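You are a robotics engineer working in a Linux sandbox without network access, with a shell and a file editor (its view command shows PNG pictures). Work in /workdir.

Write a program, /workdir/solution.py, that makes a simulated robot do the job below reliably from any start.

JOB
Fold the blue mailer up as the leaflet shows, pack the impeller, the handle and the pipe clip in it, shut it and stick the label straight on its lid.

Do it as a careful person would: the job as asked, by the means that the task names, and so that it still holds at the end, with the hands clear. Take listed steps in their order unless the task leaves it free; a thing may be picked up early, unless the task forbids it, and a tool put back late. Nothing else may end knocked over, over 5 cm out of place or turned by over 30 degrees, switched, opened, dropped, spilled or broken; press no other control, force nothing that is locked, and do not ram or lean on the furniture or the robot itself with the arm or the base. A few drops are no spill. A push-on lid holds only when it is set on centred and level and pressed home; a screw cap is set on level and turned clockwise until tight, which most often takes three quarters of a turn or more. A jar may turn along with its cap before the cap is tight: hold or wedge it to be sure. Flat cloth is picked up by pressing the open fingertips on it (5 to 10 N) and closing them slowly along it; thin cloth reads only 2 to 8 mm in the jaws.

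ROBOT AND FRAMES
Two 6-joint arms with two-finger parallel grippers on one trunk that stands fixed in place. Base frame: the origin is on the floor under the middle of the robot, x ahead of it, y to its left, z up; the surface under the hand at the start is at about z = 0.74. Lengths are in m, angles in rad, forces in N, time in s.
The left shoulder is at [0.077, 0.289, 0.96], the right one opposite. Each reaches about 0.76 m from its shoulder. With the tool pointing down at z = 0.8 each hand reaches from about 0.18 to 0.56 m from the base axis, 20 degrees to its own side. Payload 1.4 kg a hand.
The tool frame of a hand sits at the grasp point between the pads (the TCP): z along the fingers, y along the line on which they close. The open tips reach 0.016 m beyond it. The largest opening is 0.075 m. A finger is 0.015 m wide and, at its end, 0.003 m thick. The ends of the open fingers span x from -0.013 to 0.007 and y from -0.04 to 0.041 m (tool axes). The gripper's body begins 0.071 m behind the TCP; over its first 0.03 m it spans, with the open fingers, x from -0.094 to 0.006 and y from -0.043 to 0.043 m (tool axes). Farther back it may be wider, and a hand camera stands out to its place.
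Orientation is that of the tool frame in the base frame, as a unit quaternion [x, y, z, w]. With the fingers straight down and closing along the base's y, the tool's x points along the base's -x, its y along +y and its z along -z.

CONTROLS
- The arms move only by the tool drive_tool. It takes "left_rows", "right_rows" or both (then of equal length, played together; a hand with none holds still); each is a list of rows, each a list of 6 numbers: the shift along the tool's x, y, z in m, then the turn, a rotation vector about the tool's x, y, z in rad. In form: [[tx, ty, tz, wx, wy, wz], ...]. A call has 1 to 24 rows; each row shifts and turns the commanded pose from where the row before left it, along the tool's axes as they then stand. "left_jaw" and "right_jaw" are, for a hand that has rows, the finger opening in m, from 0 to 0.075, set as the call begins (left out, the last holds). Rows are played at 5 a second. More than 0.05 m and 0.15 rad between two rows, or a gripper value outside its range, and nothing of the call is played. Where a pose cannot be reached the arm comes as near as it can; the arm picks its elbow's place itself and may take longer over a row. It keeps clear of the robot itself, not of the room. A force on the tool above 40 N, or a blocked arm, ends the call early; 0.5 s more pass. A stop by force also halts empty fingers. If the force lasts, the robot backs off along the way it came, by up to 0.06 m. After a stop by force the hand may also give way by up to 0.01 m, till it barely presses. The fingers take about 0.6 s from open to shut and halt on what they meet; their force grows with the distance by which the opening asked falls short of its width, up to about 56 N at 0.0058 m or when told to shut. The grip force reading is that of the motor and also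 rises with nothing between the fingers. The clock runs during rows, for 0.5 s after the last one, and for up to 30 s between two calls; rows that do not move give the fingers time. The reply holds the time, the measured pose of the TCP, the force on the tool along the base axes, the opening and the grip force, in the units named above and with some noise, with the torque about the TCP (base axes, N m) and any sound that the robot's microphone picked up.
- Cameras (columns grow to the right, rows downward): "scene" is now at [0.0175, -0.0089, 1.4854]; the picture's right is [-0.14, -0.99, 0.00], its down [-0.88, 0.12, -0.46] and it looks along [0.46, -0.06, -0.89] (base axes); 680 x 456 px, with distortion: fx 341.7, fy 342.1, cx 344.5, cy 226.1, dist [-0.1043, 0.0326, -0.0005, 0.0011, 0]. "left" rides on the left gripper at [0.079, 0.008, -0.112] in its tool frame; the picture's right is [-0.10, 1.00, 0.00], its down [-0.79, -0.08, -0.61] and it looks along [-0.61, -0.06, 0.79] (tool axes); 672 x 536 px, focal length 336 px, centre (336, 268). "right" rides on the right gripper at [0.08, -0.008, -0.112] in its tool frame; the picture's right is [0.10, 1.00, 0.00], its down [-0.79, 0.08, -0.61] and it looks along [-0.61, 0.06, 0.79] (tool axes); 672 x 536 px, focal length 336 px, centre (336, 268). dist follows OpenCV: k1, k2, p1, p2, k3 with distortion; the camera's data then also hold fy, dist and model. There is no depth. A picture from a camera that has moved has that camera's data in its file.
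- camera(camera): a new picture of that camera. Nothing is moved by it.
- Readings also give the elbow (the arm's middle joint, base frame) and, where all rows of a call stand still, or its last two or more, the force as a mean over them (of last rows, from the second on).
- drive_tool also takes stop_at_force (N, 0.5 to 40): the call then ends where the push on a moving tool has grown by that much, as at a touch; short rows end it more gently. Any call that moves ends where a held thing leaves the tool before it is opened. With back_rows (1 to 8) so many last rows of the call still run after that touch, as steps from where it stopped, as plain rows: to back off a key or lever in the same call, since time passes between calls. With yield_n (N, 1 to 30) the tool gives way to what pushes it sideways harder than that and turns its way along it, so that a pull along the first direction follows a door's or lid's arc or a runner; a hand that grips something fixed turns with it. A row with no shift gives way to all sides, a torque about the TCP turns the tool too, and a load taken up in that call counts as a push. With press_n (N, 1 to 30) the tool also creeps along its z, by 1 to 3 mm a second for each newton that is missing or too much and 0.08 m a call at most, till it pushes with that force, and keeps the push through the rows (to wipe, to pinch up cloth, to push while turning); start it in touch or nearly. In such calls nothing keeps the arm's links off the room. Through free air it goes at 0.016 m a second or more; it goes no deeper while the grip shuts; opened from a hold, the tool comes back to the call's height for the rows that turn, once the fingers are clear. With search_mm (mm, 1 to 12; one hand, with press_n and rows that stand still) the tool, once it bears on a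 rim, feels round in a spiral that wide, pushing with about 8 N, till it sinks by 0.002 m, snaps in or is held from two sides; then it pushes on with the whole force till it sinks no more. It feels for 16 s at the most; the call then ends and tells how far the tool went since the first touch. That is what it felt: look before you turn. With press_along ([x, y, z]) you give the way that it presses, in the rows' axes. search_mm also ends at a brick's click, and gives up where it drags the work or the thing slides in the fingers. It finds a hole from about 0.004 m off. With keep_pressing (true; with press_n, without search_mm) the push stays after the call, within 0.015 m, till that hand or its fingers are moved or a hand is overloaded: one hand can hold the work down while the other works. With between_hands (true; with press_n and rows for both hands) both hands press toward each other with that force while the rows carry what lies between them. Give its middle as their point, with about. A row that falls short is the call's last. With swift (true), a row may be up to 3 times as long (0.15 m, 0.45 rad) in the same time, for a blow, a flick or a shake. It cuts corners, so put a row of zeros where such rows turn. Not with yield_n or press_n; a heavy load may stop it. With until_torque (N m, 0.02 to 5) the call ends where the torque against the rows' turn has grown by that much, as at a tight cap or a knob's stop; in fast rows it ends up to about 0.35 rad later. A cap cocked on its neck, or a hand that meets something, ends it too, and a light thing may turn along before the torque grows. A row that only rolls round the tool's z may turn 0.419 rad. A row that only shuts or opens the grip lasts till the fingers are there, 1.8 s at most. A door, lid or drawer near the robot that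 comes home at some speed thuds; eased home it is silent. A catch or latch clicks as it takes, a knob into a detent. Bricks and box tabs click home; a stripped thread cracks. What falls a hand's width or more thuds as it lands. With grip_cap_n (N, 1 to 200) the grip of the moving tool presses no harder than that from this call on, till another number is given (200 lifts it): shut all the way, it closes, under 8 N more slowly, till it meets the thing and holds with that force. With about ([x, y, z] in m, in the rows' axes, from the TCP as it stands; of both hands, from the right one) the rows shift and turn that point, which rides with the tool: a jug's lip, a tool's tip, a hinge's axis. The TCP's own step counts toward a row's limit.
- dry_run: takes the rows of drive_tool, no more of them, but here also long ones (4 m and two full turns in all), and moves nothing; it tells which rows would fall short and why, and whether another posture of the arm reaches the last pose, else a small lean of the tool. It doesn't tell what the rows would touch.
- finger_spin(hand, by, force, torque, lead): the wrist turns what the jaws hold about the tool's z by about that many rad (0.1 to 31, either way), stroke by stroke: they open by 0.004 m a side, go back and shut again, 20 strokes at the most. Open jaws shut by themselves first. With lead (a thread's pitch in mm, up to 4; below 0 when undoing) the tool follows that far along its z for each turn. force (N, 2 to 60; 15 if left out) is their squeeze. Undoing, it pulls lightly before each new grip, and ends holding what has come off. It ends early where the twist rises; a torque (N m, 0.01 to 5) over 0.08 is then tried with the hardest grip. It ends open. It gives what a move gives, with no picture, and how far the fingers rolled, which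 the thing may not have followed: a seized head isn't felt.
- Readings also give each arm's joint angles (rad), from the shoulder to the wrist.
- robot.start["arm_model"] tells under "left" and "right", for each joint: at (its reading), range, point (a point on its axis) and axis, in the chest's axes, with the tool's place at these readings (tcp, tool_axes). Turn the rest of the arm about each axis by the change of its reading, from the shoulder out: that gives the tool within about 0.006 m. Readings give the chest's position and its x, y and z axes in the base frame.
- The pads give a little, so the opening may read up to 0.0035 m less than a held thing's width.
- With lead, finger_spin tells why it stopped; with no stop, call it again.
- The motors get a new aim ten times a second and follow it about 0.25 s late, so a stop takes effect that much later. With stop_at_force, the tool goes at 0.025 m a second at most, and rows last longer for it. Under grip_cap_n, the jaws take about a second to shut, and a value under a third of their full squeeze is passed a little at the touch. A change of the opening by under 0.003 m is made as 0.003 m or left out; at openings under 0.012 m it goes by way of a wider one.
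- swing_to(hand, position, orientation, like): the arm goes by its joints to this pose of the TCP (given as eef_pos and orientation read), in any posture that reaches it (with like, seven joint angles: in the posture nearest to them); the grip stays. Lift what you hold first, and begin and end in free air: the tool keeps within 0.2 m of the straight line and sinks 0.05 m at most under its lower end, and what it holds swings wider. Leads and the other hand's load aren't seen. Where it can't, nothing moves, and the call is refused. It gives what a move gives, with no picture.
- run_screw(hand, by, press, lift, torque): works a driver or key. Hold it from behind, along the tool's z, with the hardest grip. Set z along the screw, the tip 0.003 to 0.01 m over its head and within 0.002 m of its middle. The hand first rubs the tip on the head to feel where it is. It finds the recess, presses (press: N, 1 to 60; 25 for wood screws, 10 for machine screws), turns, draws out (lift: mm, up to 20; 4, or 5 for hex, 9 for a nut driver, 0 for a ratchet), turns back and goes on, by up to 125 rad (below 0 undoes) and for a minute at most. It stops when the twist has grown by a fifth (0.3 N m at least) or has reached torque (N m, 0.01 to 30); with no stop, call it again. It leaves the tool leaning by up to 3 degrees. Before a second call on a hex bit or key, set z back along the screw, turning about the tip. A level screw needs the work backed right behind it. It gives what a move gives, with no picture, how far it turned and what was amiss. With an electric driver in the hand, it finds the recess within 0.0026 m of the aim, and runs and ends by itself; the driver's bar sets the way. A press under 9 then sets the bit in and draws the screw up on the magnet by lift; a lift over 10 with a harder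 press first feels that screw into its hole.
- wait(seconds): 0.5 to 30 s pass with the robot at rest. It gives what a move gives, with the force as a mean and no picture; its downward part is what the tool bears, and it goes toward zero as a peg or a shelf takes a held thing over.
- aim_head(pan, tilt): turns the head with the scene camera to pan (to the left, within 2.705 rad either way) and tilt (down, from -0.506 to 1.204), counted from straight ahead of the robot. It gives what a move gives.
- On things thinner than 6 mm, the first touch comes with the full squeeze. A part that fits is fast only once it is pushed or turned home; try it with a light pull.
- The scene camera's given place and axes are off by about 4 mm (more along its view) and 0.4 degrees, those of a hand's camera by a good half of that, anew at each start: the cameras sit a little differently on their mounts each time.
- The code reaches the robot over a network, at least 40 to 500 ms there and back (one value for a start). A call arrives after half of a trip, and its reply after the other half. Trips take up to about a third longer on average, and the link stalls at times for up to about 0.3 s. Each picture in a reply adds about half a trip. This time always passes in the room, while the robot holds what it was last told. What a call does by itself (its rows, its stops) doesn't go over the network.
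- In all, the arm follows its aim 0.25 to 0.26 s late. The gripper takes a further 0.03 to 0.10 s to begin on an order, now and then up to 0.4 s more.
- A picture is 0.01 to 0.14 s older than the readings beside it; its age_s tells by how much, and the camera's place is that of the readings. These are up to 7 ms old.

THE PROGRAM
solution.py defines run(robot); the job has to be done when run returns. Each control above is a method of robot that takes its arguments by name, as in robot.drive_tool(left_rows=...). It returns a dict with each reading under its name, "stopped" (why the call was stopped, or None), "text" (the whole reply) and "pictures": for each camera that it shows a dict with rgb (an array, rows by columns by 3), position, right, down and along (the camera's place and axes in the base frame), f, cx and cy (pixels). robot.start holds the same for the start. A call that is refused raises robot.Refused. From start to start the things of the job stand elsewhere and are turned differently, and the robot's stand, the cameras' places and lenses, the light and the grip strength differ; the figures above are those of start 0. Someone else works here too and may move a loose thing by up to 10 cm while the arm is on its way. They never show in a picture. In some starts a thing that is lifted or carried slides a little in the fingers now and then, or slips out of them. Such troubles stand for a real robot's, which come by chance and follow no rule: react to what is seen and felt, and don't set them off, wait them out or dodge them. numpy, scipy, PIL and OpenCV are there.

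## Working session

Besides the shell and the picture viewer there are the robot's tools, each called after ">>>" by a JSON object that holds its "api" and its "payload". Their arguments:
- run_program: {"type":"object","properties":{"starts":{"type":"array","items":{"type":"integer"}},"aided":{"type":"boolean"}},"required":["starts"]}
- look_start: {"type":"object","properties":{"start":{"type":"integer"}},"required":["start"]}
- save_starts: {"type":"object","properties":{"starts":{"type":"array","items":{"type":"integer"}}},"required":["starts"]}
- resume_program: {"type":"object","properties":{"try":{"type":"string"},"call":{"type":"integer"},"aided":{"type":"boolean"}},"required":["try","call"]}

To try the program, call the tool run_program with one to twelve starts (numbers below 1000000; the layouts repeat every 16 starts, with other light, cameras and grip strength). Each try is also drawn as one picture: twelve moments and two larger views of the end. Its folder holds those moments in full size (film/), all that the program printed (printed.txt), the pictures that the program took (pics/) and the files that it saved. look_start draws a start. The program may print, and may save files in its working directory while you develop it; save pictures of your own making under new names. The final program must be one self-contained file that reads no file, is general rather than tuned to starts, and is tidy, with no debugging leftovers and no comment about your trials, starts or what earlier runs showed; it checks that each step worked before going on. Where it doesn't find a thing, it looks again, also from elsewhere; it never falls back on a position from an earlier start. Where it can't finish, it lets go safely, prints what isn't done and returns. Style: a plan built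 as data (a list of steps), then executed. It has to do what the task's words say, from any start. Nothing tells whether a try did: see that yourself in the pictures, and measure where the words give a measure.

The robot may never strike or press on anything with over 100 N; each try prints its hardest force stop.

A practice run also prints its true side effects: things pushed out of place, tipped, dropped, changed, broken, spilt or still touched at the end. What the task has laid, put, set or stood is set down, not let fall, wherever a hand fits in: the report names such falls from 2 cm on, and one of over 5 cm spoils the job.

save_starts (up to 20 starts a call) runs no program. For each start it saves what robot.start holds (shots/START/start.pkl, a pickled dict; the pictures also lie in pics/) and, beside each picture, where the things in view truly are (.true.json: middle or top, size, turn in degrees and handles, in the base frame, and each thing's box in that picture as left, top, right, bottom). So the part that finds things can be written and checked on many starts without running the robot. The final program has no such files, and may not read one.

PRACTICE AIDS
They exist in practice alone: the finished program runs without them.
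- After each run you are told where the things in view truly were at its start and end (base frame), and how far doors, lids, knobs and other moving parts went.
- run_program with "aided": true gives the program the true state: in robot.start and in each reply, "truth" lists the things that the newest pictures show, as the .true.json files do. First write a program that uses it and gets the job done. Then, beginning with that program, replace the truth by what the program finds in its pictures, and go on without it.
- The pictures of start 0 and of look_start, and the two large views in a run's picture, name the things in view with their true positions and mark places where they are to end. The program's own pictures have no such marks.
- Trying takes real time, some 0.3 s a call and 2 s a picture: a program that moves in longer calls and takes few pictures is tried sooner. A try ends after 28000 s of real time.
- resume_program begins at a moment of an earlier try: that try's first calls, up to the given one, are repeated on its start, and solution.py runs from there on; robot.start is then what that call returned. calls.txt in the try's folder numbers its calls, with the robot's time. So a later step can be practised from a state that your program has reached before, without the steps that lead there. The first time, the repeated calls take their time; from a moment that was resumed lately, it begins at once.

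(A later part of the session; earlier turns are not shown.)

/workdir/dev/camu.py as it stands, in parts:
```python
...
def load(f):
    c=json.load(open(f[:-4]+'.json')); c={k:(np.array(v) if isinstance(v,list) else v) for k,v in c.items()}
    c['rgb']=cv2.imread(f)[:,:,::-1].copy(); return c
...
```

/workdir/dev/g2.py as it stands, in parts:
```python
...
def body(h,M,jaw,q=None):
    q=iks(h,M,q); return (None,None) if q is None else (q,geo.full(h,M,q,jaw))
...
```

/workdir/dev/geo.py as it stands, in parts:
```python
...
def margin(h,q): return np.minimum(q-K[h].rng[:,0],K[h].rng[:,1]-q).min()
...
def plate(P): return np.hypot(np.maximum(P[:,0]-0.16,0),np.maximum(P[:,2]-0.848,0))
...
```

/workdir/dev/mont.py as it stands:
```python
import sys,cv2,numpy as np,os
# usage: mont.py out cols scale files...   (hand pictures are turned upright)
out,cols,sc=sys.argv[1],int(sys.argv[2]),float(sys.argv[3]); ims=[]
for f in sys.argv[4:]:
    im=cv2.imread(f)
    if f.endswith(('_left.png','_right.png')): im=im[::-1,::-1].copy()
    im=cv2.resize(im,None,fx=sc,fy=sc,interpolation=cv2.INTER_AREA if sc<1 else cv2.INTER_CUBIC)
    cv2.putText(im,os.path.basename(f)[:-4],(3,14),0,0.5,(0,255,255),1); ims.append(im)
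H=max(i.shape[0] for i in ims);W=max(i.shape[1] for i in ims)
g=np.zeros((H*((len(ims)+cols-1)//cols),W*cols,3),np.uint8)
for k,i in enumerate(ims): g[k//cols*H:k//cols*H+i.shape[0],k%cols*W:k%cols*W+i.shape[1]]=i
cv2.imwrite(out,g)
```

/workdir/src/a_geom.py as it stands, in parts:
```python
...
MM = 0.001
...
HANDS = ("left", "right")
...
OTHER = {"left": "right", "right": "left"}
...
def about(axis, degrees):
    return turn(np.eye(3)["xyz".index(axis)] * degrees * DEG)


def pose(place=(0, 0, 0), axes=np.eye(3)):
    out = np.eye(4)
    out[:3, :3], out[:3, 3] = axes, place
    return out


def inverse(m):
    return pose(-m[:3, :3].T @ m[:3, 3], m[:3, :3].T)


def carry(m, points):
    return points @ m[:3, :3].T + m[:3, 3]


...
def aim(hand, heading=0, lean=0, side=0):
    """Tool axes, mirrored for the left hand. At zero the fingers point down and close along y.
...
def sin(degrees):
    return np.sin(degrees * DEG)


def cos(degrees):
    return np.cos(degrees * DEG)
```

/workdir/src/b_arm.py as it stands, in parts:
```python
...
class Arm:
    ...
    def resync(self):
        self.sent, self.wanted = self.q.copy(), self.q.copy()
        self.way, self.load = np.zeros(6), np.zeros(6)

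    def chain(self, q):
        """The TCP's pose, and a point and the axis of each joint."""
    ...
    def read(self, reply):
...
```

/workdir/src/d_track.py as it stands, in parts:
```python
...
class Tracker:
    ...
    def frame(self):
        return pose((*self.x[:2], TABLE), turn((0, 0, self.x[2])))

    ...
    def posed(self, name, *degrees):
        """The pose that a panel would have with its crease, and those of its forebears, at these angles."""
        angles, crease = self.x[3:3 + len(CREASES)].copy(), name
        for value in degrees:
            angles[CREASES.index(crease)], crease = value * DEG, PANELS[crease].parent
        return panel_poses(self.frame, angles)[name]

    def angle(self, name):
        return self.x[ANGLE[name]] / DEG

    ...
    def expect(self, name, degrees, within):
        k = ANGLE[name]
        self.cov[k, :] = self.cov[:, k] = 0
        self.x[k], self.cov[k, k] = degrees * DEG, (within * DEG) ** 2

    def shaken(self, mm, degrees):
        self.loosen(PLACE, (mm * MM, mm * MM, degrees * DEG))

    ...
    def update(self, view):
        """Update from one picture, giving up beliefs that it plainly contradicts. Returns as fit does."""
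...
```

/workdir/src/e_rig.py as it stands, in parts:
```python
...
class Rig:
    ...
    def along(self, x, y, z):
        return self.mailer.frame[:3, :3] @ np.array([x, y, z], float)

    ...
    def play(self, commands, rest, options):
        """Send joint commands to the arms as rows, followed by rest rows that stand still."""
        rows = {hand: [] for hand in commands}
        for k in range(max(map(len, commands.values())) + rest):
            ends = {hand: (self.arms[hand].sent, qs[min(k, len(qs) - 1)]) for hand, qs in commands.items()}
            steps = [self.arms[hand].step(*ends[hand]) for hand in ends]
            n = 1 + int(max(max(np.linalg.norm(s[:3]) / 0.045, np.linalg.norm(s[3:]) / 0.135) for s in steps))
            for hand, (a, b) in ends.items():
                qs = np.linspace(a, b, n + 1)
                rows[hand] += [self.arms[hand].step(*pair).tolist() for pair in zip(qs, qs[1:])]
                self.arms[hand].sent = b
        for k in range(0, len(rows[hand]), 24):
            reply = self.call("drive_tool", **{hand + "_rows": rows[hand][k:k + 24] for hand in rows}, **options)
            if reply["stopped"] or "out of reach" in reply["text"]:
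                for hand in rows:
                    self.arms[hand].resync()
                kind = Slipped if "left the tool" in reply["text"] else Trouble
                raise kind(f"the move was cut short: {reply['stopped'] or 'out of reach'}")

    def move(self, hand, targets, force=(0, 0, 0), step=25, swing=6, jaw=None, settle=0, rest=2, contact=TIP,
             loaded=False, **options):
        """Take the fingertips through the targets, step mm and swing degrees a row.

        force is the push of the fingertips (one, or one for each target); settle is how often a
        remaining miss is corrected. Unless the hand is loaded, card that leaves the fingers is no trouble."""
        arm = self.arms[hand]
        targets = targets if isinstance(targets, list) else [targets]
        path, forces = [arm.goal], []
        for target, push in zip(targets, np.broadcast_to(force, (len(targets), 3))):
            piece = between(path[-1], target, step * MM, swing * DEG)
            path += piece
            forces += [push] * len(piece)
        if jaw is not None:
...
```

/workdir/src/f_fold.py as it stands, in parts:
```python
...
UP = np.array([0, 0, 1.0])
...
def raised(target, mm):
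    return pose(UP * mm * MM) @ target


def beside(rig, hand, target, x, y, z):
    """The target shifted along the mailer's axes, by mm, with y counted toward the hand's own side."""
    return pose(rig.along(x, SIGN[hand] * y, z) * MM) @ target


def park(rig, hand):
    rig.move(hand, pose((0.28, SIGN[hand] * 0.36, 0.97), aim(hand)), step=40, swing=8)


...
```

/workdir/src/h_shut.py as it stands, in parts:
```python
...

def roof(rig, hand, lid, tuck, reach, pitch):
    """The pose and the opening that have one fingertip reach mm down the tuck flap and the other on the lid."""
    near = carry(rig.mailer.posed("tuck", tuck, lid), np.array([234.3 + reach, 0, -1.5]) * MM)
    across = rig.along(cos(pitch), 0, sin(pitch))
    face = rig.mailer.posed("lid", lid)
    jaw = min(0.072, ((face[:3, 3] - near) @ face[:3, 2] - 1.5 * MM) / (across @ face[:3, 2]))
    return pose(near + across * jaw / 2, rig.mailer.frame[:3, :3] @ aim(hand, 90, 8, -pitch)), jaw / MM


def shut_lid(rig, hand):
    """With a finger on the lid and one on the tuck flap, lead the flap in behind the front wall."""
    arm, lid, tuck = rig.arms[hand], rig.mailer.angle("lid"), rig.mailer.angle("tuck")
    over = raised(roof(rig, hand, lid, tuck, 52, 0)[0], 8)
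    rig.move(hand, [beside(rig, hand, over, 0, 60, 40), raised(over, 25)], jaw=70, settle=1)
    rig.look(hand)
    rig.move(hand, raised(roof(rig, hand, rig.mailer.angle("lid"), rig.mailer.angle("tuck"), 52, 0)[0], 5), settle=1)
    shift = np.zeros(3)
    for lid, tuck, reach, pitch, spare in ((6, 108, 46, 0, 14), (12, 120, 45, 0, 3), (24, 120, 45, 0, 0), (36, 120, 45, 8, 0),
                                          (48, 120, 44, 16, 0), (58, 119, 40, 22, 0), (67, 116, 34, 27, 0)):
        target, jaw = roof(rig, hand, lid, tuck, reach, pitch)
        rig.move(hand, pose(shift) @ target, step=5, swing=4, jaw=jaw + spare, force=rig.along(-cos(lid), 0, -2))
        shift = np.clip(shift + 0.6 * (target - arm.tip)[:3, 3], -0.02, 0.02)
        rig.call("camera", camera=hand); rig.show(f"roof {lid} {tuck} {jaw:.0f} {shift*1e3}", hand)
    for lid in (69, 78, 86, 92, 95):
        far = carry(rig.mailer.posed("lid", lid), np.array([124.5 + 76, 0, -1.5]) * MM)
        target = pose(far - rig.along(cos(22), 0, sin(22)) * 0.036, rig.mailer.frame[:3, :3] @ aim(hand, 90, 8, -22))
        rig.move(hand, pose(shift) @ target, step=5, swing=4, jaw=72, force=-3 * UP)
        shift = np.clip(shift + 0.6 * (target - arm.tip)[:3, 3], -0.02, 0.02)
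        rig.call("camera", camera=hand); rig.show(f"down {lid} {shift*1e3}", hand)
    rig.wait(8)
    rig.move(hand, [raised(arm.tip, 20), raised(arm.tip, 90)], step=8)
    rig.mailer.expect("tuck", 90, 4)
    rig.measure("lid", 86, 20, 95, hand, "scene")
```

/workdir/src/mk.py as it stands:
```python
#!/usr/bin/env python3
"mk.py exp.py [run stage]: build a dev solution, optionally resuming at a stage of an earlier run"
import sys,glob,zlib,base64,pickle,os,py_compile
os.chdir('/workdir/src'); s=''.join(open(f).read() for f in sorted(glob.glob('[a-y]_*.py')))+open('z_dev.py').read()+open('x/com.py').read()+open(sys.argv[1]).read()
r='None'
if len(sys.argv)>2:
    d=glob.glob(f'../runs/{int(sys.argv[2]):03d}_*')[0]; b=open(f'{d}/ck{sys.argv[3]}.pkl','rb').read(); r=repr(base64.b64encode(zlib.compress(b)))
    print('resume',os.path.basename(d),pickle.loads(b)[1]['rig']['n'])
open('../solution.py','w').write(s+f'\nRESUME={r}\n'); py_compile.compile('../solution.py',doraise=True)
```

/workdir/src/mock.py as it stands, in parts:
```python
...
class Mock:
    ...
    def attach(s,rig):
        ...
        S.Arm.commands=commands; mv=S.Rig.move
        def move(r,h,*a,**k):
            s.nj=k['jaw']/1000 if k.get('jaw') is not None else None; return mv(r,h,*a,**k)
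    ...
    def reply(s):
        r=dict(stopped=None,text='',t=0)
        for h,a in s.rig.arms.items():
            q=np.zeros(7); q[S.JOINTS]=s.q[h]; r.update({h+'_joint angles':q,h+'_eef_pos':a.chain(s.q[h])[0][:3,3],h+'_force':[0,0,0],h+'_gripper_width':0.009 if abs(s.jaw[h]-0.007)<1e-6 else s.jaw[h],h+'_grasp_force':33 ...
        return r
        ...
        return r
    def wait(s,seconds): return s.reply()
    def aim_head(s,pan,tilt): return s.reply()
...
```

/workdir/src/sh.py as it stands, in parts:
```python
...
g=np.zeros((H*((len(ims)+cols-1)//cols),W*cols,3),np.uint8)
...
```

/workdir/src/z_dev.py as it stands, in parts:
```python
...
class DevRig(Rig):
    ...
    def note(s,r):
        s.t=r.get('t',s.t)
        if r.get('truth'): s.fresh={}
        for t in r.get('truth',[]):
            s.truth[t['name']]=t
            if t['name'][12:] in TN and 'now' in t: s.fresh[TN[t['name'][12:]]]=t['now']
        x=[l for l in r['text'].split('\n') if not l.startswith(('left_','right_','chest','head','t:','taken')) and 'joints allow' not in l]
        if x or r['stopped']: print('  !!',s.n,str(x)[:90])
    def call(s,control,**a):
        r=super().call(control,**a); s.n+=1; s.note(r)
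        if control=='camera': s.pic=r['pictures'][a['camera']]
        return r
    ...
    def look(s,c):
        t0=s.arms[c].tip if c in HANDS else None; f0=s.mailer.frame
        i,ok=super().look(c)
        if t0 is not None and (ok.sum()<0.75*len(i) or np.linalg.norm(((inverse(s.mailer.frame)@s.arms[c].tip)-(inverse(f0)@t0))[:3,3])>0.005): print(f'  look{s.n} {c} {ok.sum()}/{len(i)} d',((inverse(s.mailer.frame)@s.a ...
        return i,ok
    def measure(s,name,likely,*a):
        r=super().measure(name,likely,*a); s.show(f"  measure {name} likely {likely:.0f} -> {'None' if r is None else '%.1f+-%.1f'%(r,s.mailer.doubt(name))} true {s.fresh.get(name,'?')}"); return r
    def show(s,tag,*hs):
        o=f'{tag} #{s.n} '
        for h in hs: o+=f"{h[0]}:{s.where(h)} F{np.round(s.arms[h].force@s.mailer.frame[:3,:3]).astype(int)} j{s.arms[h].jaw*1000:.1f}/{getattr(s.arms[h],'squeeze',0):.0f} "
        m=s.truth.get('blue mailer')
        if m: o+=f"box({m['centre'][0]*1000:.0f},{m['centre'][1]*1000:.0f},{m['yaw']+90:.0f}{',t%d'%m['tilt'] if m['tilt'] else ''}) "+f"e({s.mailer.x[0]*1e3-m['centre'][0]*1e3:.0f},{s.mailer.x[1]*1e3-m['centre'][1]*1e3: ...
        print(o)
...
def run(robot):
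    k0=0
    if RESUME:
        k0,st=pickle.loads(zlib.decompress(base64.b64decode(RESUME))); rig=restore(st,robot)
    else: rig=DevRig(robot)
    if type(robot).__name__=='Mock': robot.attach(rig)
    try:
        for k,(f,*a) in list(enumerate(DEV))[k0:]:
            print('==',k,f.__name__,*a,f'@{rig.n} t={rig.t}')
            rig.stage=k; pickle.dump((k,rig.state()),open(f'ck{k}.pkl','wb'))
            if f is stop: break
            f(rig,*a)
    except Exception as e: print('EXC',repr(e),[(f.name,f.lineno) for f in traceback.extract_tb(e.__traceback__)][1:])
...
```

```bash
cd /workdir/src; python3 - <<'E'
s=open('e_rig.py').read()
old=s[s.index('            if reply["stopped"] or'):s.index('    def move(')]
new='''            if reply["stopped"] or "out of reach" in reply["text"]:
                for hand in rows:
                    self.arms[hand].resync()
                if reply["stopped"] and len(rows) == 1:
                    idle = self.arms[OTHER[hand]]
                    kept, idle.sent = idle.sent, idle.q.copy()
                    self.play({idle.hand: [kept]}, 1, {})
                kind = Slipped if "left the tool" in reply["text"] else Trouble
                raise kind(f"the move was cut short: {reply['stopped'] or 'out of reach'}")

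    def rebase(self, hand):
        """Give the arm its command anew as a pose, so that no error of the rows before lives on."""
        arm = self.arms[hand]
        arm.resync()
        tool = arm.chain(arm.q)[0]
        self.call("swing_to", hand=hand, position=tool[:3, 3].tolist(), like=np.insert(arm.q, 2, 0).tolist(),
                  orientation=Rotation.from_matrix(tool[:3, :3]).as_quat().tolist())

'''
s=s.replace(old,new); open('e_rig.py','w').write(s)
s=open('h_shut.py').read()
a=s.index('def roof(')
s=s[:a]+'''def roof(rig, hand, lid, tuck, reach, pitch):
    """The fingertips' places, one reach mm down the tuck flap and the other behind the lid."""
    near = carry(rig.mailer.posed("tuck", tuck, lid), np.array([234.3 + reach, 0, -1.5]) * MM)
    across, face = rig.along(cos(pitch), 0, sin(pitch)), rig.mailer.posed("lid", lid)
    return near, near + across * ((face[:3, 3] - near) @ face[:3, 2] - 1.5 * MM) / (across @ face[:3, 2])


def shut_lid(rig, hand):
    """With a finger on the lid and one on the tuck flap, lead the flap in behind the front wall."""
    arm, shift = rig.arms[hand], np.zeros(3)

    def place(tip, pitch, beside):
        return pose(tip + rig.along(cos(pitch), 0, sin(pitch)) * beside * MM,
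                    rig.mailer.frame[:3, :3] @ aim(hand, 90, 8, -pitch))

    def lead(target, jaw, force):
        rig.move(hand, pose(shift) @ target, step=5, swing=4, jaw=jaw, force=-force * UP)
        shift[:] = np.clip(shift + 0.6 * (target - arm.tip)[:3, 3], -0.012, 0.012)

    def start():
        return place(roof(rig, hand, rig.mailer.angle("lid"), rig.mailer.angle("tuck"), 42, 0)[0], 0, 29)

    rig.move(hand, [beside(rig, hand, start(), 0, 60, 50), raised(start(), 35)], jaw=56, settle=1)
    rig.look(hand)
    rig.move(hand, raised(start(), 8), settle=1)
    for lid, tuck, reach, pitch in ((6, 70, 42, 0), (14, 85, 43, 0), (22, 98, 43, 0), (30, 110, 43, 0), (40, 118, 43, 8),
                                    (50, 120, 43, 16), (58, 119, 41, 22), (66, 116, 36, 27)):
        near, far = roof(rig, hand, lid, tuck, reach, pitch)
        jaw = 56 if tuck < 95 else np.linalg.norm(far - near) / MM
        lead(place(near, pitch, jaw / 2), jaw, 2)
        rig.call("camera", camera=hand); rig.show(f"roof {lid} {tuck} {jaw:.0f} {shift*1e3}", hand)
    spot = carry(inverse(rig.mailer.posed("lid", lid)), far)
    for lid, pitch, wider in ((71, 10, 0), (77, 5, 14), (84, 5, 22), (91, 5, 22), (94, 5, 22)):
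        lead(place(carry(rig.mailer.posed("lid", lid), spot), pitch, -(jaw + wider) / 2), jaw + wider, 3)
        rig.call("camera", camera=hand); rig.show(f"down {lid} {shift*1e3}", hand)
    rig.wait(8)
    rig.move(hand, [raised(arm.tip, 20), raised(arm.tip, 90)], step=8)
    rig.mailer.expect("tuck", 90, 4)
    rig.measure("lid", 86, 20, 95, hand, "scene")
'''
open('h_shut.py','w').write(s)
s=open('mock.py').read()
s=s.replace("    def wait(s,seconds)","    def swing_to(s,**k): return s.reply()\n    def wait(s,seconds)"); open('mock.py','w').write(s)
s=open('z_dev.py').read()
s=s.replace("print('  !!',s.n,str(x)[:90])","print('  !!',s.n,str(x)[:170])")
s=s.replace("""print('==',k,f.__name__,*a,f'@{rig.n} t={rig.t}')""","""print('==',k,f.__name__,*a,f'@{rig.n} t={rig.t}',*[f'{h[0]}-res {(m.sent-m.q-m.load)*1e3}' for h,m in rig.arms.items() if np.abs(m.sent-m.q-m.load).max()>0.042])""")
open('z_dev.py','w').write(s)
E
cat > x/x7.py <<'E'
def fix(rig):
    for n in ('front','back'): rig.mailer.expect(n,88.5,1)
    for h in HANDS:
        a=rig.arms[h]; rig.rebase(h); print((a.sent-a.q)*1e3); park(rig,h); print((a.sent-a.q)*1e3,a.way)
    rig.mailer.shaken(6,2); lk(rig)
def lk(rig): rig.look('scene'); rig.show('scene')
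def away(rig,h): park(rig,h)
DEV=[(stop,)]*29+[(fix,),(grip_wall,'left'),(fold_tuck,'right'),(fold_wing,'right'),(let_wall_go,'left'),(grip_wall,'right'),(fold_wing,'left'),(let_wall_go,'right'),(away,'right'),(shut_lid,'left'),(away,'left'),(lk,),(stop,)]
E
./mk.py x/x7.py 75 29; ALL=1 python3 mock.py 11
```

```text
resume 075_start11 362
== 29 fix @362
== 30 grip_wall left @367 l:left outer -4@370-371(-25,85,49) l:left top 1@370-371(-25,85,49) l:left inner -3@370-371(-25,85,49)
== 31 fold_tuck right @373 r:tuck 1@376-385(54,-48,215) r:cross -20@376-385(54,-48,215) r:bent -5@379-386(27,-48,144)
== 32 fold_wing right @389 r:cross -20@392-403(67,-119,129) r:right wing -3@395-403(25,-54,130)
== 33 let_wall_go left @407
== 34 grip_wall right @409 r:right outer -3@412-413(-25,-85,49) r:right top 1@412-413(-25,-85,49) r:right inner -3@412-413(-25,-85,49)
== 35 fold_wing left @415 l:cross -20@418-428(60,119,129) l:left wing -3@426-428(25,54,130)
== 36 let_wall_go right @432
== 37 away right @434
== 38 shut_lid left @435 l:bent -6@435-437(52,0,233) l:cross -20@438-448(44,0,197) l:tuck -4@442-465(11,0,161) l:right wing -1@460-465(-43,0,69)
== 39 away left @467
== 40 lk @468
== 41 stop @469
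```

>>> {"api": "resume_program", "payload": {"try": "075_start11", "call": 362, "aided": true}}

```text
start 11: the program ran to its end; ended at 1059 s after 148 calls; force stops 0; side effects: none; picture: runs/078_start11/film.png
truly, at the start (base frame, m): blue mailer middle [0.256, 0.042, 0.741], turned -98.0 degrees; impeller middle [0.341, 0.363, 0.748], turned -130.0 degrees; blue mailer inside top [0.26, 0.042, 0.743], turned -98.0 degrees; handle middle [0.527, 0.298, 0.748], turned 97.0 degrees; pipe clip middle [0.423, 0.427, 0.748], turned 170.0 degrees; label middle [0.232, -0.3, 0.815], turned -119.0 degrees; label feeder middle [0.264, -0.319, 0.777], turned -119.0 degrees; blue mailer right lid wing middle [0.419, -0.084, 0.741], turned to 0.0 degrees (shut 90.0, open 0.0); blue mailer right inner wall middle [0.228, -0.152, 0.741], turned to 0.0 degrees (shut 90.0, open 0.0); blue mailer right back ear middle [0.329, -0.079, 0.741], turned to 0.0 degrees (shut 90.0, open 0.0); blue mailer right wall top middle [0.234, -0.116, 0.741], turned to 0.0 degrees (shut 90.0, open 0.0); blue mailer right outer wall middle [0.239, -0.079, 0.741], turned to -0.0 degrees (shut 90.0, open 0.0); blue mailer lid middle [0.434, 0.017, 0.741], turned to -0.0 degrees (shut 90.0, open 0.0); blue mailer tuck flap middle [0.518, 0.006, 0.741], turned to -0.0 degrees (shut 90.0, open 0.0); blue mailer back wall middle [0.346, 0.03, 0.741], turned to -0.0 degrees (shut 90.0, open 0.0); blue mailer left inner wall middle [0.283, 0.237, 0.741], turned to 0.0 degrees (shut 90.0, open 0.0)
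truly, at the end (base frame, m): impeller middle [0.341, 0.363, 0.748], turned -130.0 degrees; handle middle [0.532, 0.299, 0.748], turned 96.0 degrees; pipe clip middle [0.423, 0.427, 0.748], turned 170.0 degrees; label middle [0.232, -0.3, 0.815], turned -119.0 degrees; label feeder middle [0.264, -0.319, 0.777], turned -119.0 degrees; blue mailer left wall top middle [0.404, 0.149, 0.81], turned to 89.3 degrees (shut 90.0, open 0.0); blue mailer left outer wall middle [0.404, 0.152, 0.776], turned to 89.6 degrees (shut 90.0, open 0.0); blue mailer left inner wall middle [0.404, 0.145, 0.776], turned to 90.1 degrees (shut 90.0, open 0.0); blue mailer lid middle [0.405, 0.063, 0.807], turned to 91.3 degrees (shut 90.0, open 0.0); blue mailer front wall middle [0.348, 0.063, 0.775], turned to 89.3 degrees (shut 90.0, open 0.0); blue mailer tuck flap middle [0.351, 0.063, 0.774], turned to 88.3 degrees (shut 90.0, open 0.0); blue mailer back wall middle [0.461, 0.064, 0.776], turned to 91.1 degrees (shut 90.0, open 0.0); blue mailer right wall top middle [0.406, -0.022, 0.809], turned to 92.9 degrees (shut 90.0, open 0.0); blue mailer right outer wall middle [0.406, -0.025, 0.776], turned to 89.6 degrees (shut 90.0, open 0.0); blue mailer right inner wall middle [0.406, -0.018, 0.776], turned to 86.4 degrees (shut 90.0, open 0.0); blue mailer right lid wing middle [0.408, -0.012, 0.782], turned to 94.0 degrees (shut 90.0, open 0.0)
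truly, parts that move: blue mailer right lid wing turns from 90 (shut) to 0 (open) degrees: 0 at the start, 0 to 157.4 on the way, 94 at the end; blue mailer right inner wall turns from 90 (shut) to 0 (open) degrees: 0 at the start, 0 to 86.4 on the way, 86.4 at the end; blue mailer right back ear turns from 90 (shut) to 0 (open) degrees: 0 at the start, 0 to 90 on the way, 89.6 at the end; blue mailer right wall top turns from 90 (shut) to 0 (open) degrees: 0 at the start, 0 to 94.1 on the way, 92.9 at the end; blue mailer right outer wall turns from 90 (shut) to 0 (open) degrees: -0 at the start, -0 to 90.3 on the way, 89.6 at the end; blue mailer lid turns from 90 (shut) to 0 (open) degrees: -0 at the start, -4.5 to 91.3 on the way, 91.3 at the end; blue mailer tuck flap turns from 90 (shut) to 0 (open) degrees: -0 at the start, -0 to 119 on the way, 88.3 at the end; blue mailer back wall turns from 90 (shut) to 0 (open) degrees: -0 at the start, -0 to 91.1 on the way, 91.1 at the end
4.7] F[ 6 -3  4] j56.1/0 box(406,65,0) e(-1,3,1) back=91 front=89 li=90 lt=89 lw=89 lid=12 ri=86 ro=90 rt=93 rw=94 tuck=84
roof 22 98 47 [ 4.8 -2.1 -1.9] #483 l:[  0.9   1.2 156. ] F[ 4 -3  4] j47.2/0 box(406,65,0) e(-1,3,1) back=91 front=89 li=90 lt=89 lw=89 lid=22 ri=86 ro=90 rt=93 rw=94 tuck=96
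roof 30 110 48 [ 9.1 -3.3 -2.3] #485 l:[ -6.5   2.1 135.6] F[-2  0  6] j47.2/1 box(406,65,0) e(-1,3,1) back=91 front=89 li=90 lt=89 lw=89 lid=31 ri=86 ro=90 rt=93 rw=94 tuck=107
roof 40 118 47 [ 7.5 -4.5 -3.5] #487 l:[ -2.7   1.8 121.9] F[ 3 -2  3] j46.9/0 box(415,64,0) e(-10,4,1) back=91 front=89 li=90 lt=89 lw=89 lid=38 rfe=90 ri=86 rt=93 rw=94 tuck=115
roof 50 120 47 [ 4.4 -4.7 -5.6] #489 l:[ -6.3   0.3 110.4] F[ 2 -1  3] j46.9/1 box(419,64,0) e(-14,4,1) back=91 front=89 li=90 lt=89 lw=89 lid=47 rfe=90 ri=86 rt=93 rw=94 tuck=116
roof 58 119 46 [ 1.7 -4.8 -5.7] #491 l:[-12.    0.1  98.3] F[ 2 -2  3] j46.2/2 box(419,64,0) e(-14,4,1) back=91 front=89 lfe=90 li=90 lt=89 lw=89 lid=58 ri=86 rt=93 rw=94 tuck=115
  !! 492 ['stopped in row 2 (left hand): the held thing left the tool; the commanded pose is now the measured one']
roof 66 116 43 [-1.2 -4.  -3.9] #495 l:[-17.8  -1.3  87.7] F[ 3 -2  1] j42.9/4 box(417,62,0) e(-12,6,1) front=89 lfe=90 li=90 lt=89 lw=89 lid=67 rfe=90 ri=86 rt=93 rw=94 tuck=116
down 71 [-4.8 -2.6 -1.8] #497 l:[-21.   -2.4  87.8] F[-2  2  3] j42.9/4 box(418,60,1) e(-13,8,-0) back=91 front=90 li=90 lt=89 lw=89 lid=71 rfe=90 ri=86 rt=93 rw=94 tuck=104
down 77 [-3.5 -1.3  1.4] #499 l:[-38.8  -2.1  80.4] F[-2  3  1] j57.1/0 box(407,61,1) e(-2,7,-0) back=91 front=89 li=90 lt=89 lw=89 lid=80 rfe=90 ri=86 rt=93 rw=94 tuck=99
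down 84 [-3.4  0.3  0.2] #501 l:[-42.5  -2.7  79.2] F[ 4 -3  2] j65.0/0 box(406,61,1) e(-1,7,-0) back=91 front=89 li=90 lt=89 lw=89 lid=80 rfe=90 ri=86 rt=93 rw=94 tuck=98
down 91 [-3.3 -0.7  1.8] #503 l:[-43.3   1.6  66.2] F[0 1 3] j65.0/0 box(405,63,1) e(-0,5,-0) front=89 lfe=90 li=90 lt=89 lw=89 lid=91 rfe=90 ri=86 rt=93 rw=94 tuck=88
down 94 [-2.4 -0.5  1.3] #505 l:[-44.8  -0.3  66.1] F[0 1 6] j65.0/0 box(405,63,1) e(-0,5,-0) front=89 lfe=90 li=90 lt=89 lw=89 lid=91 rfe=90 ri=86 rt=93 rw=94 tuck=88
  measure lid likely 86 -> 82.3+-1.1 true 91.3 #508 box(405,63,1) e(-0,5,-0) back=91 front=89 li=90 lt=89 lw=89 lid=91 rfe=90 ri=86 rt=93 rw=94 tuck=88
== 39 away left @508 t=1053.1
== 40 lk @509 t=1058.2
scene #510 box(405,63,1) e(-0,6,0) back=91 front=89 li=90 lo=90 lt=89 lw=89 lid=91 rfe=90 rt=93 tuck=88
== 41 stop @510 t=1058.2
```

```bash
cd /workdir; head -36 runs/078_*/printed.txt | cut -c1-170
cd src; ./sh.py 78 2 1.0 508 510
```

```text
== 29 fix @362 t=748.1 l-res [ -4.9  61.8 -54.5 128.1 -31.2  12.8]
[-0.9 -0.5 -1.   0.5  0.4 -2.1]
[ -2.6  10.4 -14.2   6.6  10.2  -5.2] [-1.  1. -1.  1.  1. -1.]
[-1.4 -1.  -0.2 -0.2 -0.2 -1.9]
[  2.4  16.2 -25.9  12.5   1.9  -5.7] [-1.  1. -1.  1.  1. -1.]
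scene #367 box(420,64,-2) e(-0,4,0) front=89 lfe=90 li=89 lo=90 lt=90 lw=9
== 30 grip_wall left @367 t=756.6
wall gripped #374 l:[-25.4  86.7  48.5] F[-2 -1  3] j8.9/33 box(420,64,-2) e(-0,4,0) back=89 front=89 lfe=90 li=90 lo=90 lt=90 lw=9 ri=85 rt=94
  look376 left 88/131 d [ 1.7 -0.6  1.3]
== 31 fold_tuck right @376 t=771.7
  look379 right 45/55 d [-1.9  2.6  4.2]
level #384 r:[ 33.1 -47.2 182.1] F[0 1 5] j2.0/54 box(420,64,-2) e(1,4,1) front=89 lbe=90 lfe=90 li=90 lo=90 lt=90 lw=9 lid=-4 tuck=90
open #386 r:[ 25.5 -47.9 161.3] F[-1  0  6] j40.3/2 box(420,64,-2) e(0,4,1) front=89 lbe=90 lfe=90 li=90 lo=90 lt=90 lid=2 rt=94 tuck=84
  arc 111 now 98 b-1 shift[ -9.2  -0.  -25. ] #394 r:[ 24.9 -49.2 158.2] F[0 0 2] j40.6/3 box(420,64,-2) e(1,4,1) front=89 lbe=90 lfe=90 li=90 lo=90 lt=90 lid=2 rt=94 tuc
  measure tuck likely 53 -> 50.3+-1.0 true ? #400 box(420,64,-2) e(-0,4,1) back=90 front=89 lbe=90 lfe=90 li=90 lo=90 lt=90 lw=9 rt=94
== 32 fold_wing right @400 t=825.5
  arc 153 now 155 b1 shift[-1.7  3.   2.5] #415 r:[ 32.  -42.1 127.6] F[-4 -4  3] j0.0/40 box(420,67,-2) e(0,3,1) front=90 lbe=90 lfe=90 li=90 lo=90 lt=90 lid=-4 ri=85 rt
  measure right wing likely 89 -> 85.6+-1.3 true 86.6 #420 box(421,67,-2) e(-1,3,0) back=89 front=90 lbe=90 lfe=90 li=90 lo=90 lt=90 lw=9 rw=87 tuck=53
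  arc 163 now 163 b-1 shift[-1.4  0.9 -1.8] #433 r:[ 41.7 -40.6 131.1] F[-5 -1  1] j0.0/40 box(421,67,-2) e(-1,4,0) front=90 lbe=90 lfe=90 li=90 lo=90 lt=90 lid=-4 ri=85 
  measure right wing likely 95 -> 93.5+-1.2 true 94.2 #438 box(421,67,-2) e(-1,4,0) back=89 front=90 lbe=90 lfe=90 li=90 lo=90 lt=90 lw=9 rw=94 tuck=53
== 33 let_wall_go left @438 t=919.8
== 34 grip_wall right @440 t=926.8
  look443 right 105/161 d [11.5 -3.8 -0.7]
wall gripped #447 r:[-23.2 -83.9  51.7] F[-1 -1  0] j9.2/18 box(404,70,2) e(6,-0,-1) back=89 front=89 li=90 lt=89 lw=9 rfe=90 ri=86 ro=90 rt=94 rw=94
  look449 right 79/123 d [ 4.3 -1.6  2.1]
== 35 fold_wing left @449 t=942.3
  look452 left 97/128 d [ 9.3 -3.9  0.7]
  arc 154 now 155 b-0 shift[-0.8 -1.6 -0.3] #464 l:[ 36.5  42.6 128.1] F[-5  2  1] j0.0/42 box(406,65,0) e(-3,3,1) front=89 lt=89 lw=149 lid=-4 rbe=90 rfe=90 ri=86 ro=90 
  measure left wing likely 90 -> 88.5+-1.4 true 88.7 #469 box(405,65,0) e(-2,3,0) back=89 front=89 lt=89 lw=89 rfe=90 ri=86 ro=90 rt=94 rw=94 tuck=53
== 36 let_wall_go right @469 t=990.7
== 37 away right @471 t=997.2
== 38 shut_lid left @472 t=999.9
roof 6 70 56 [ 1.6 -0.7  1. ] #479 l:[ 35.1   1.2 189.9] F[ 5 -3  2] j56.1/1 box(406,65,0) e(-1,3,1) back=90 front=89 li=90 lt=89 lw=89 lid=6 ri=86 ro=90 rt=93 rw=94 tuck
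roof 14 85 56 [ 2.3 -1.4 -0.2] #481 l:[ 18.8   1.2 174.7] F[ 6 -3  4] j56.1/0 box(406,65,0) e(-1,3,1) back=91 front=89 li=90 lt=89 lw=89 lid=12 ri=86 ro=90 rt=93 rw=94 tu
roof 22 98 47 [ 4.8 -2.1 -1.9] #483 l:[  0.9   1.2 156. ] F[ 4 -3  4] j47.2/0 box(406,65,0) e(-1,3,1) back=91 front=89 li=90 lt=89 lw=89 lid=22 ri=86 ro=90 rt=93 rw=94 tu
roof 30 110 48 [ 9.1 -3.3 -2.3] #485 l:[ -6.5   2.1 135.6] F[-2  0  6] j47.2/1 box(406,65,0) e(-1,3,1) back=91 front=89 li=90 lt=89 lw=89 lid=31 ri=86 ro=90 rt=93 rw=94 t
```

View /tmp/m.png

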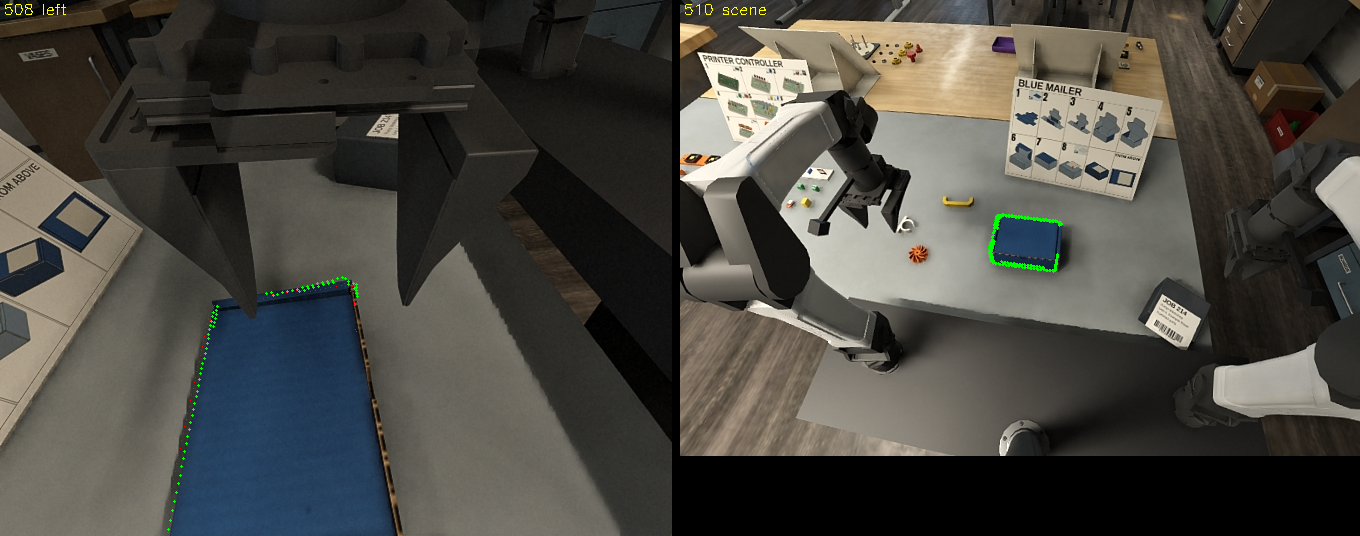

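```bash
cd /workdir; python3 - <<'E'
import json,glob
j=json.load(open('shots/11/pics/000_scene.true.json'))
T=j if isinstance(j,list) else j['things']
if not isinstance(j,list): print({k:v for k,v in j.items() if k!='things'})
for t in T:
    if 'now' not in t: print(t)
E
ls shots/11/pics; python3 dev/mont.py /tmp/m.png 3 0.7 shots/{11,9,2,6,1,5}/pics/000_right.png
```

```text
{'time_s': 0.0}
{'name': 'blue mailer', 'centre': [0.256, 0.042, 0.741], 'size': [0.176, 0.113, 0.003], 'yaw': -98.0, 'tilt': 0, 'foot_top_z': [0.74, 0.743], 'box': [306, 273, 385, 332]}
{'name': 'impeller', 'centre': [0.341, 0.363, 0.748], 'size': [0.053, 0.053, 0.016], 'yaw': -130.0, 'tilt': 0, 'foot_top_z': [0.74, 0.756], 'box': [228, 245, 248, 263]}
{'name': 'blue mailer inside', 'top': [0.26, 0.042, 0.743], 'size': [0.132, 0.086], 'yaw': -98.0}
{'name': 'handle', 'centre': [0.527, 0.298, 0.748], 'size': [0.095, 0.03, 0.016], 'yaw': 97.0, 'tilt': 0, 'foot_top_z': [0.74, 0.756], 'box': [262, 198, 294, 209]}
{'name': 'pipe clip', 'centre': [0.423, 0.427, 0.748], 'size': [0.054, 0.04, 0.016], 'yaw': 170.0, 'tilt': 0, 'foot_top_z': [0.74, 0.756], 'box': [216, 216, 235, 233]}
{'name': 'label', 'centre': [0.232, -0.3, 0.815], 'size': [0.1, 0.091, 0.0], 'yaw': -119.0, 'tilt': 0, 'foot_top_z': [0.814, 0.816], 'box': [464, 293, 521, 352]}
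{'name': 'label feeder', 'centre': [0.264, -0.319, 0.777], 'size': [0.12, 0.118, 0.075], 'yaw': -119.0, 'tilt': 0, 'foot_top_z': [0.74, 0.815], 'box': [458, 276, 532, 346]}
000_left.json
000_left.png
000_left.true.json
000_right.json
000_right.png
000_right.true.json
000_scene.json
000_scene.png
000_scene.true.json
```

View /tmp/m.png

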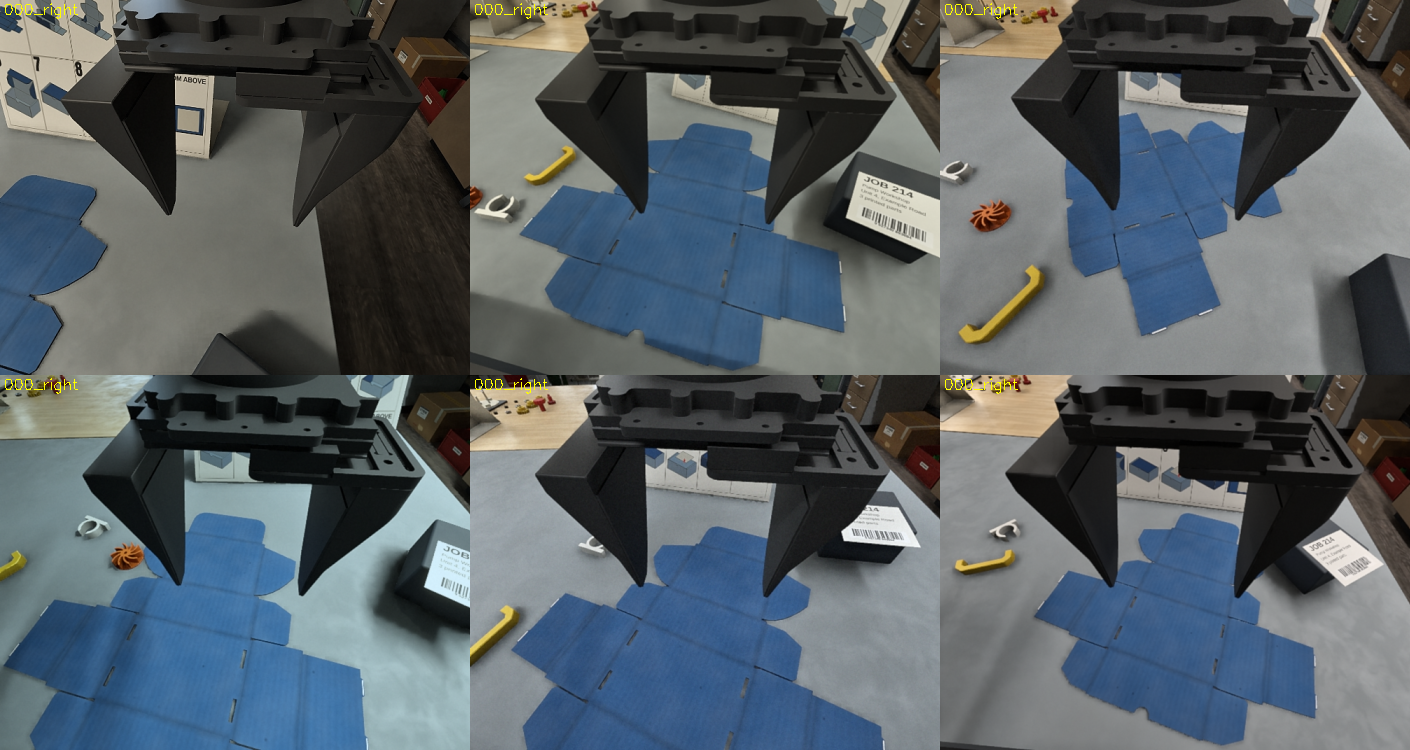

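```bash
cd /workdir; python3 - <<'E'
import cv2,numpy as np
im=cv2.imread('runs/002_start0/pics/010_right.png')
a=cv2.resize(im[120:260,95:420][::-1,::-1],None,fx=4,fy=4,interpolation=cv2.INTER_CUBIC)
b=cv2.imread('runs/078_start11/pics/'+sorted(f for f in __import__('os').listdir('runs/078_start11/pics') if f.endswith('left.png'))[-1])
b=cv2.resize(b[130:380,0:200],None,fx=2.24,fy=2.24,interpolation=cv2.INTER_CUBIC)
c=cv2.resize(cv2.imread('shots/11/pics/000_right.png')[90:230,0:320],None,fx=2.66,fy=2.66,interpolation=cv2.INTER_CUBIC)
g=np.zeros((1120,1300,3),np.uint8); g[:560]=a; g[560:,:448]=b; g[560:560+c.shape[0],449:449+c.shape[1]]=c
cv2.imwrite('/tmp/m.png',g)
E
```

```text
(no output)
```

View /tmp/m.png

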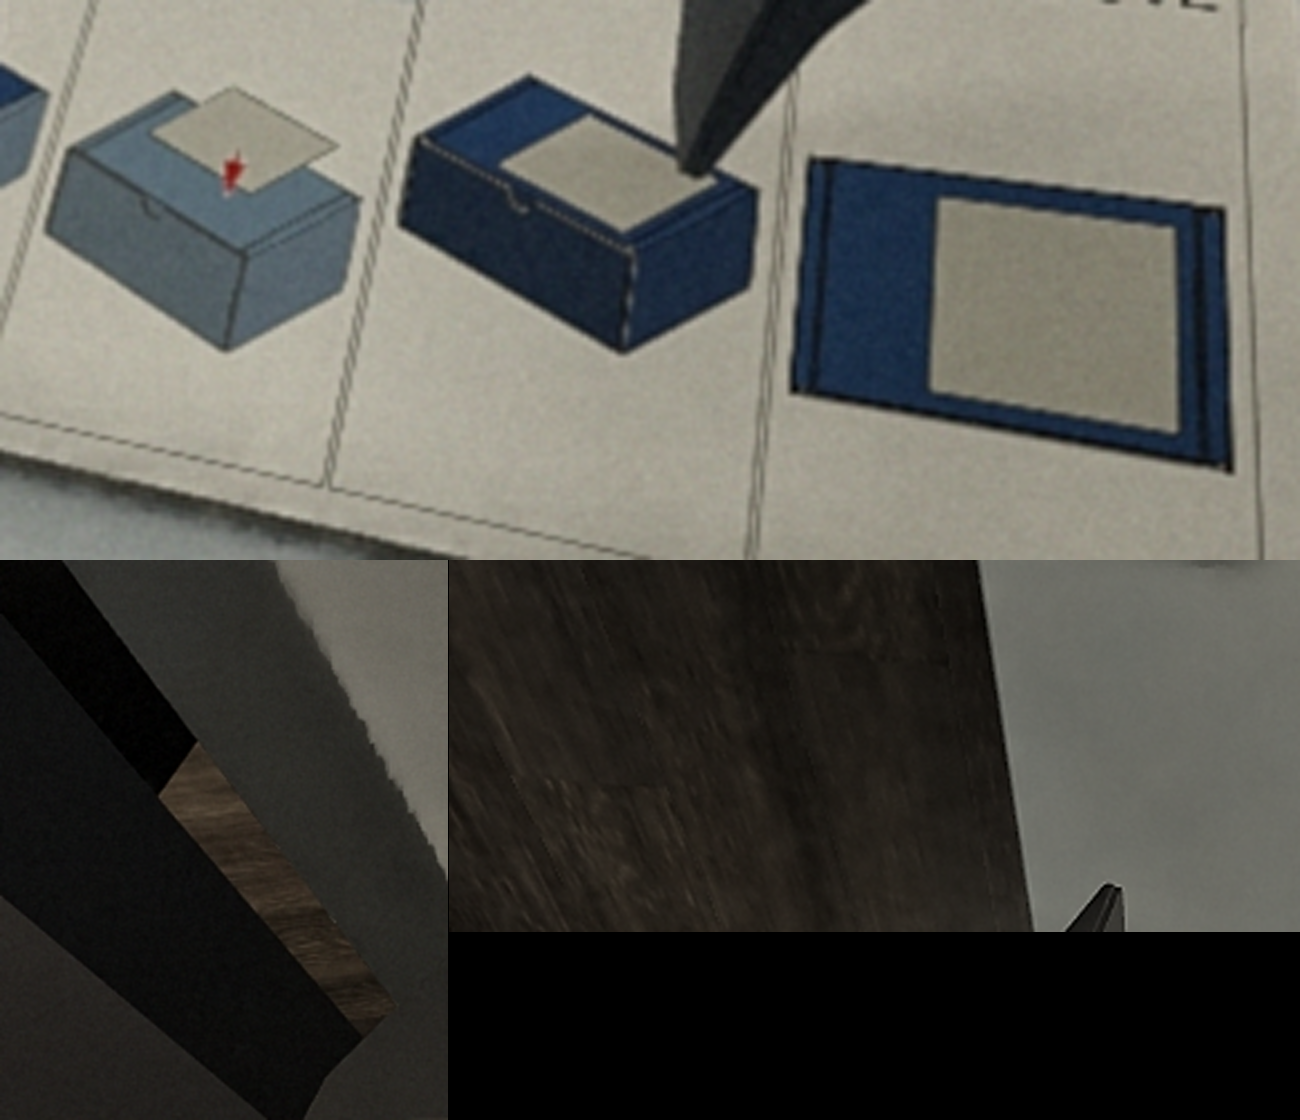

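```bash
cd /workdir/dev; cat lay.py; cat > lab1.py <<'E'
from g2 import *
import json,glob
def truth(n):
    t={}
    for f in glob.glob(f'/workdir/shots/{n}/pics/*.true.json'):
        j=json.load(open(f)); t.update({x['name']:x for x in j['things']})
    return t
def axes(e,psi,flip): return about('y',e)@about('z',psi)@about('y',90)@about('z',90*flip)
def ok(Fm,e,psi,flip,h='right',y=0):
    q=None; w=1
    for back,up in((0.03,0),(0,0),(0,0.06)):
        M=pose((0,0,up))@Fm@pose((0.008,y,0),axes(e,psi,flip))@pose((0,0,-back)); q,A=body(h,M,0.03,q)
        if q is None: return -99
        w=min(w,(geo.plate(A[:,:3])-A[:,3]).min()-0.015,geo.margin(h,q)/10-0.003,q[2]/10-0.03)
    return w*1e3
if __name__=='__main__':
  for n in list(range(16))+[(0.36,0.04),(0.36,-0.05),(0.42,0.04),(0.42,-0.05)]:
    if type(n) is int: t=truth(n)['label']; Fm=pose(t['centre'],about('z',t['yaw']+90))@pose((-0.0455,0,0))
    else: Fm=pose((*n,0.815))
    s=f'{n} ({Fm[0,3]:.2f},{Fm[1,3]:.2f}) '
    for e in(10,25,40,55):
        s+=f'|e{e} '
        for flip in(1,-1): s+=''.join('#' if ok(Fm,e,p,flip)>0 else '.' for p in(-60,-45,-30,-15,0,15,30,45,60))+' '
    print(s,flush=True)
E
python3 lab1.py
```

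```text
import json,glob,numpy as np,cv2
def layout(n):
    t={}
    for f in glob.glob(f'/workdir/shots/{n}/pics/*.true.json'):
        j=json.load(open(f)); t.update({x['name']:x for x in(j if isinstance(j,list) else j['things'])})
    return t
def rectc(c,size,yaw):
    a=np.radians(yaw); R=np.array([[np.cos(a),-np.sin(a)],[np.sin(a),np.cos(a)]])
    return np.array(c[:2])+np.array([(-1,-1),(1,-1),(1,1),(-1,1)])*np.array(size[:2])/2@R.T
def feeder(t):
    l=t['label']; a=np.radians(l['yaw']+90); c=np.array(l['centre'][:2])+0.0375*np.array([np.cos(a),np.sin(a)])
    return c,l['yaw']+90
if __name__=='__main__':
    import sys; sys.path.insert(0,'/workdir'); import solution as S
    g=[]
    for n in range(16):
        t=layout(n); c,y=feeder(t); F=rectc(c,(0.12,0.118),y); print(n,np.round(c*1e3),y,'edge',round(F[:,1].max()*1e3),'at x',round(F[F[:,1].argmax(),0]*1e3),[ (k,t[k]['size']) for k in ('label','label feeder','impeller','handle','pipe clip') if n==11])
        im=np.full((260,400,3),255,np.uint8); f=lambda P:np.int32(np.c_[200-np.array(P)[:,1]*340,290-np.array(P)[:,0]*340])
        for v in np.arange(-0.5,0.8,0.1): cv2.polylines(im,[f([(v,-1),(v,1)]),f([(-1,v),(1,v)])],False,(225,225,225) if abs(v-0.4)>0.01 and abs(v)>0.01 else (150,150,150))
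        cv2.fillPoly(im,[f(F)],(60,60,60))
        for k,col in(('label',(200,200,200)),('impeller',(0,120,255)),('handle',(0,220,220)),('pipe clip',(160,160,160))): cv2.fillPoly(im,[f(rectc(t[k]['centre'],t[k]['size'],t[k]['yaw']))],col)
        m=t['blue mailer']; Fm=S.pose((*m['centre'][:2],0),S.about('z',m['yaw']+90))
        for p in S.PANELS.values(): cv2.polylines(im,[f(S.carry(Fm,p.corners))],True,(200,80,0))
        cv2.putText(im,str(n),(3,15),0,0.5,(0,0,0)); g.append(im)
    cv2.imwrite('/tmp/m.png',np.vstack([np.hstack(g[i:i+4]) for i in range(0,16,4)]))
0 (0.48,-0.51) |e10 ...###... ......... |e25 .#####... ..#...... |e40 ######... ##....... |e55 ######... ......... 
1 (0.47,-0.31) |e10 .......## .##.....# |e25 ..####### ########. |e40 ..####### ########. |e55 ..####### ########. 
2 (0.23,-0.37) |e10 ......... ......... |e25 ......... ......... |e40 ......... ......... |e55 ......... ......... 
3 (0.55,-0.55) |e10 .####.... ..##..... |e25 #####.... ##....... |e40 ####..... ......... |e55 ####..... ......... 
4 (0.30,-0.39) |e10 ......... ......... |e25 ......... ##....... |e40 ....##### ##....... |e55 .######## #####.... 
5 (0.42,-0.40) |e10 ....##... ......... |e25 ..#####.. ......... |e40 .######.. .##...... |e55 #######.. ##....... 
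6 (0.34,-0.39) |e10 ......... .##...... |e25 ......... .###..... |e40 ......##. .####.... |e55 ....##### ########. 
7 (0.43,-0.38) |e10 .....##.. ......... |e25 ...####.. ......... |e40 #######.. ####..... |e55 #######.. ####..... 
8 (0.29,-0.54) |e10 ......... ......... |e25 ......... ......... |e40 ....##... ......... |e55 ...###... ......... 
9 (0.36,-0.22) |e10 ......... ..#...... |e25 ......... ..####... |e40 .......## .#####... |e55 .....#### .######## 
10 (0.45,-0.49) |e10 ...##.... ......... |e25 .#####... ......... |e40 ######... ......... |e55 ######... ......... 
11 (0.19,-0.28) |e10 ......... ......... |e25 ......... ......... |e40 ......... #........ |e55 ......... #........ 
12 (0.37,-0.37) |e10 .......#. ##....... |e25 .....#### ###...#.. |e40 ..####### ######... |e55 ..####### #######.. 
13 (0.49,-0.41) |e10 .....###. #........ |e25 ########. ######... |e40 ########. #####.... |e55 ########. #####.... 
14 (0.39,-0.38) |e10 ......#.. ......... |e25 ....####. ##....... |e40 ########. #####.... |e55 ########. #####.... 
15 (0.34,-0.30) |e10 ......... ........# |e25 .....#### ###...... |e40 ....##### ###...... |e55 ..####### ######... 
(0.36, 0.04) (0.36,0.04) |e10 ......... ......... |e25 ......#.. ...#####. |e40 .......## ...###### |e55 ......... ...###### 
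(0.36, -0.05) (0.36,-0.05) |e10 ......... ......... |e25 .....#... ..#####.. |e40 ......### ..####### |e55 ......### ..####### 
(0.42, 0.04) (0.42,0.04) |e10 ......... ...#..... |e25 .....#### ...#####. |e40 ......### ...###### |e55 ......... ...###### 
(0.42, -0.05) (0.42,-0.05) |e10 ......... ..##..... |e25 ....##### ..#####.. |e40 .....#### ..####### |e55 .....#### ..####### 
```

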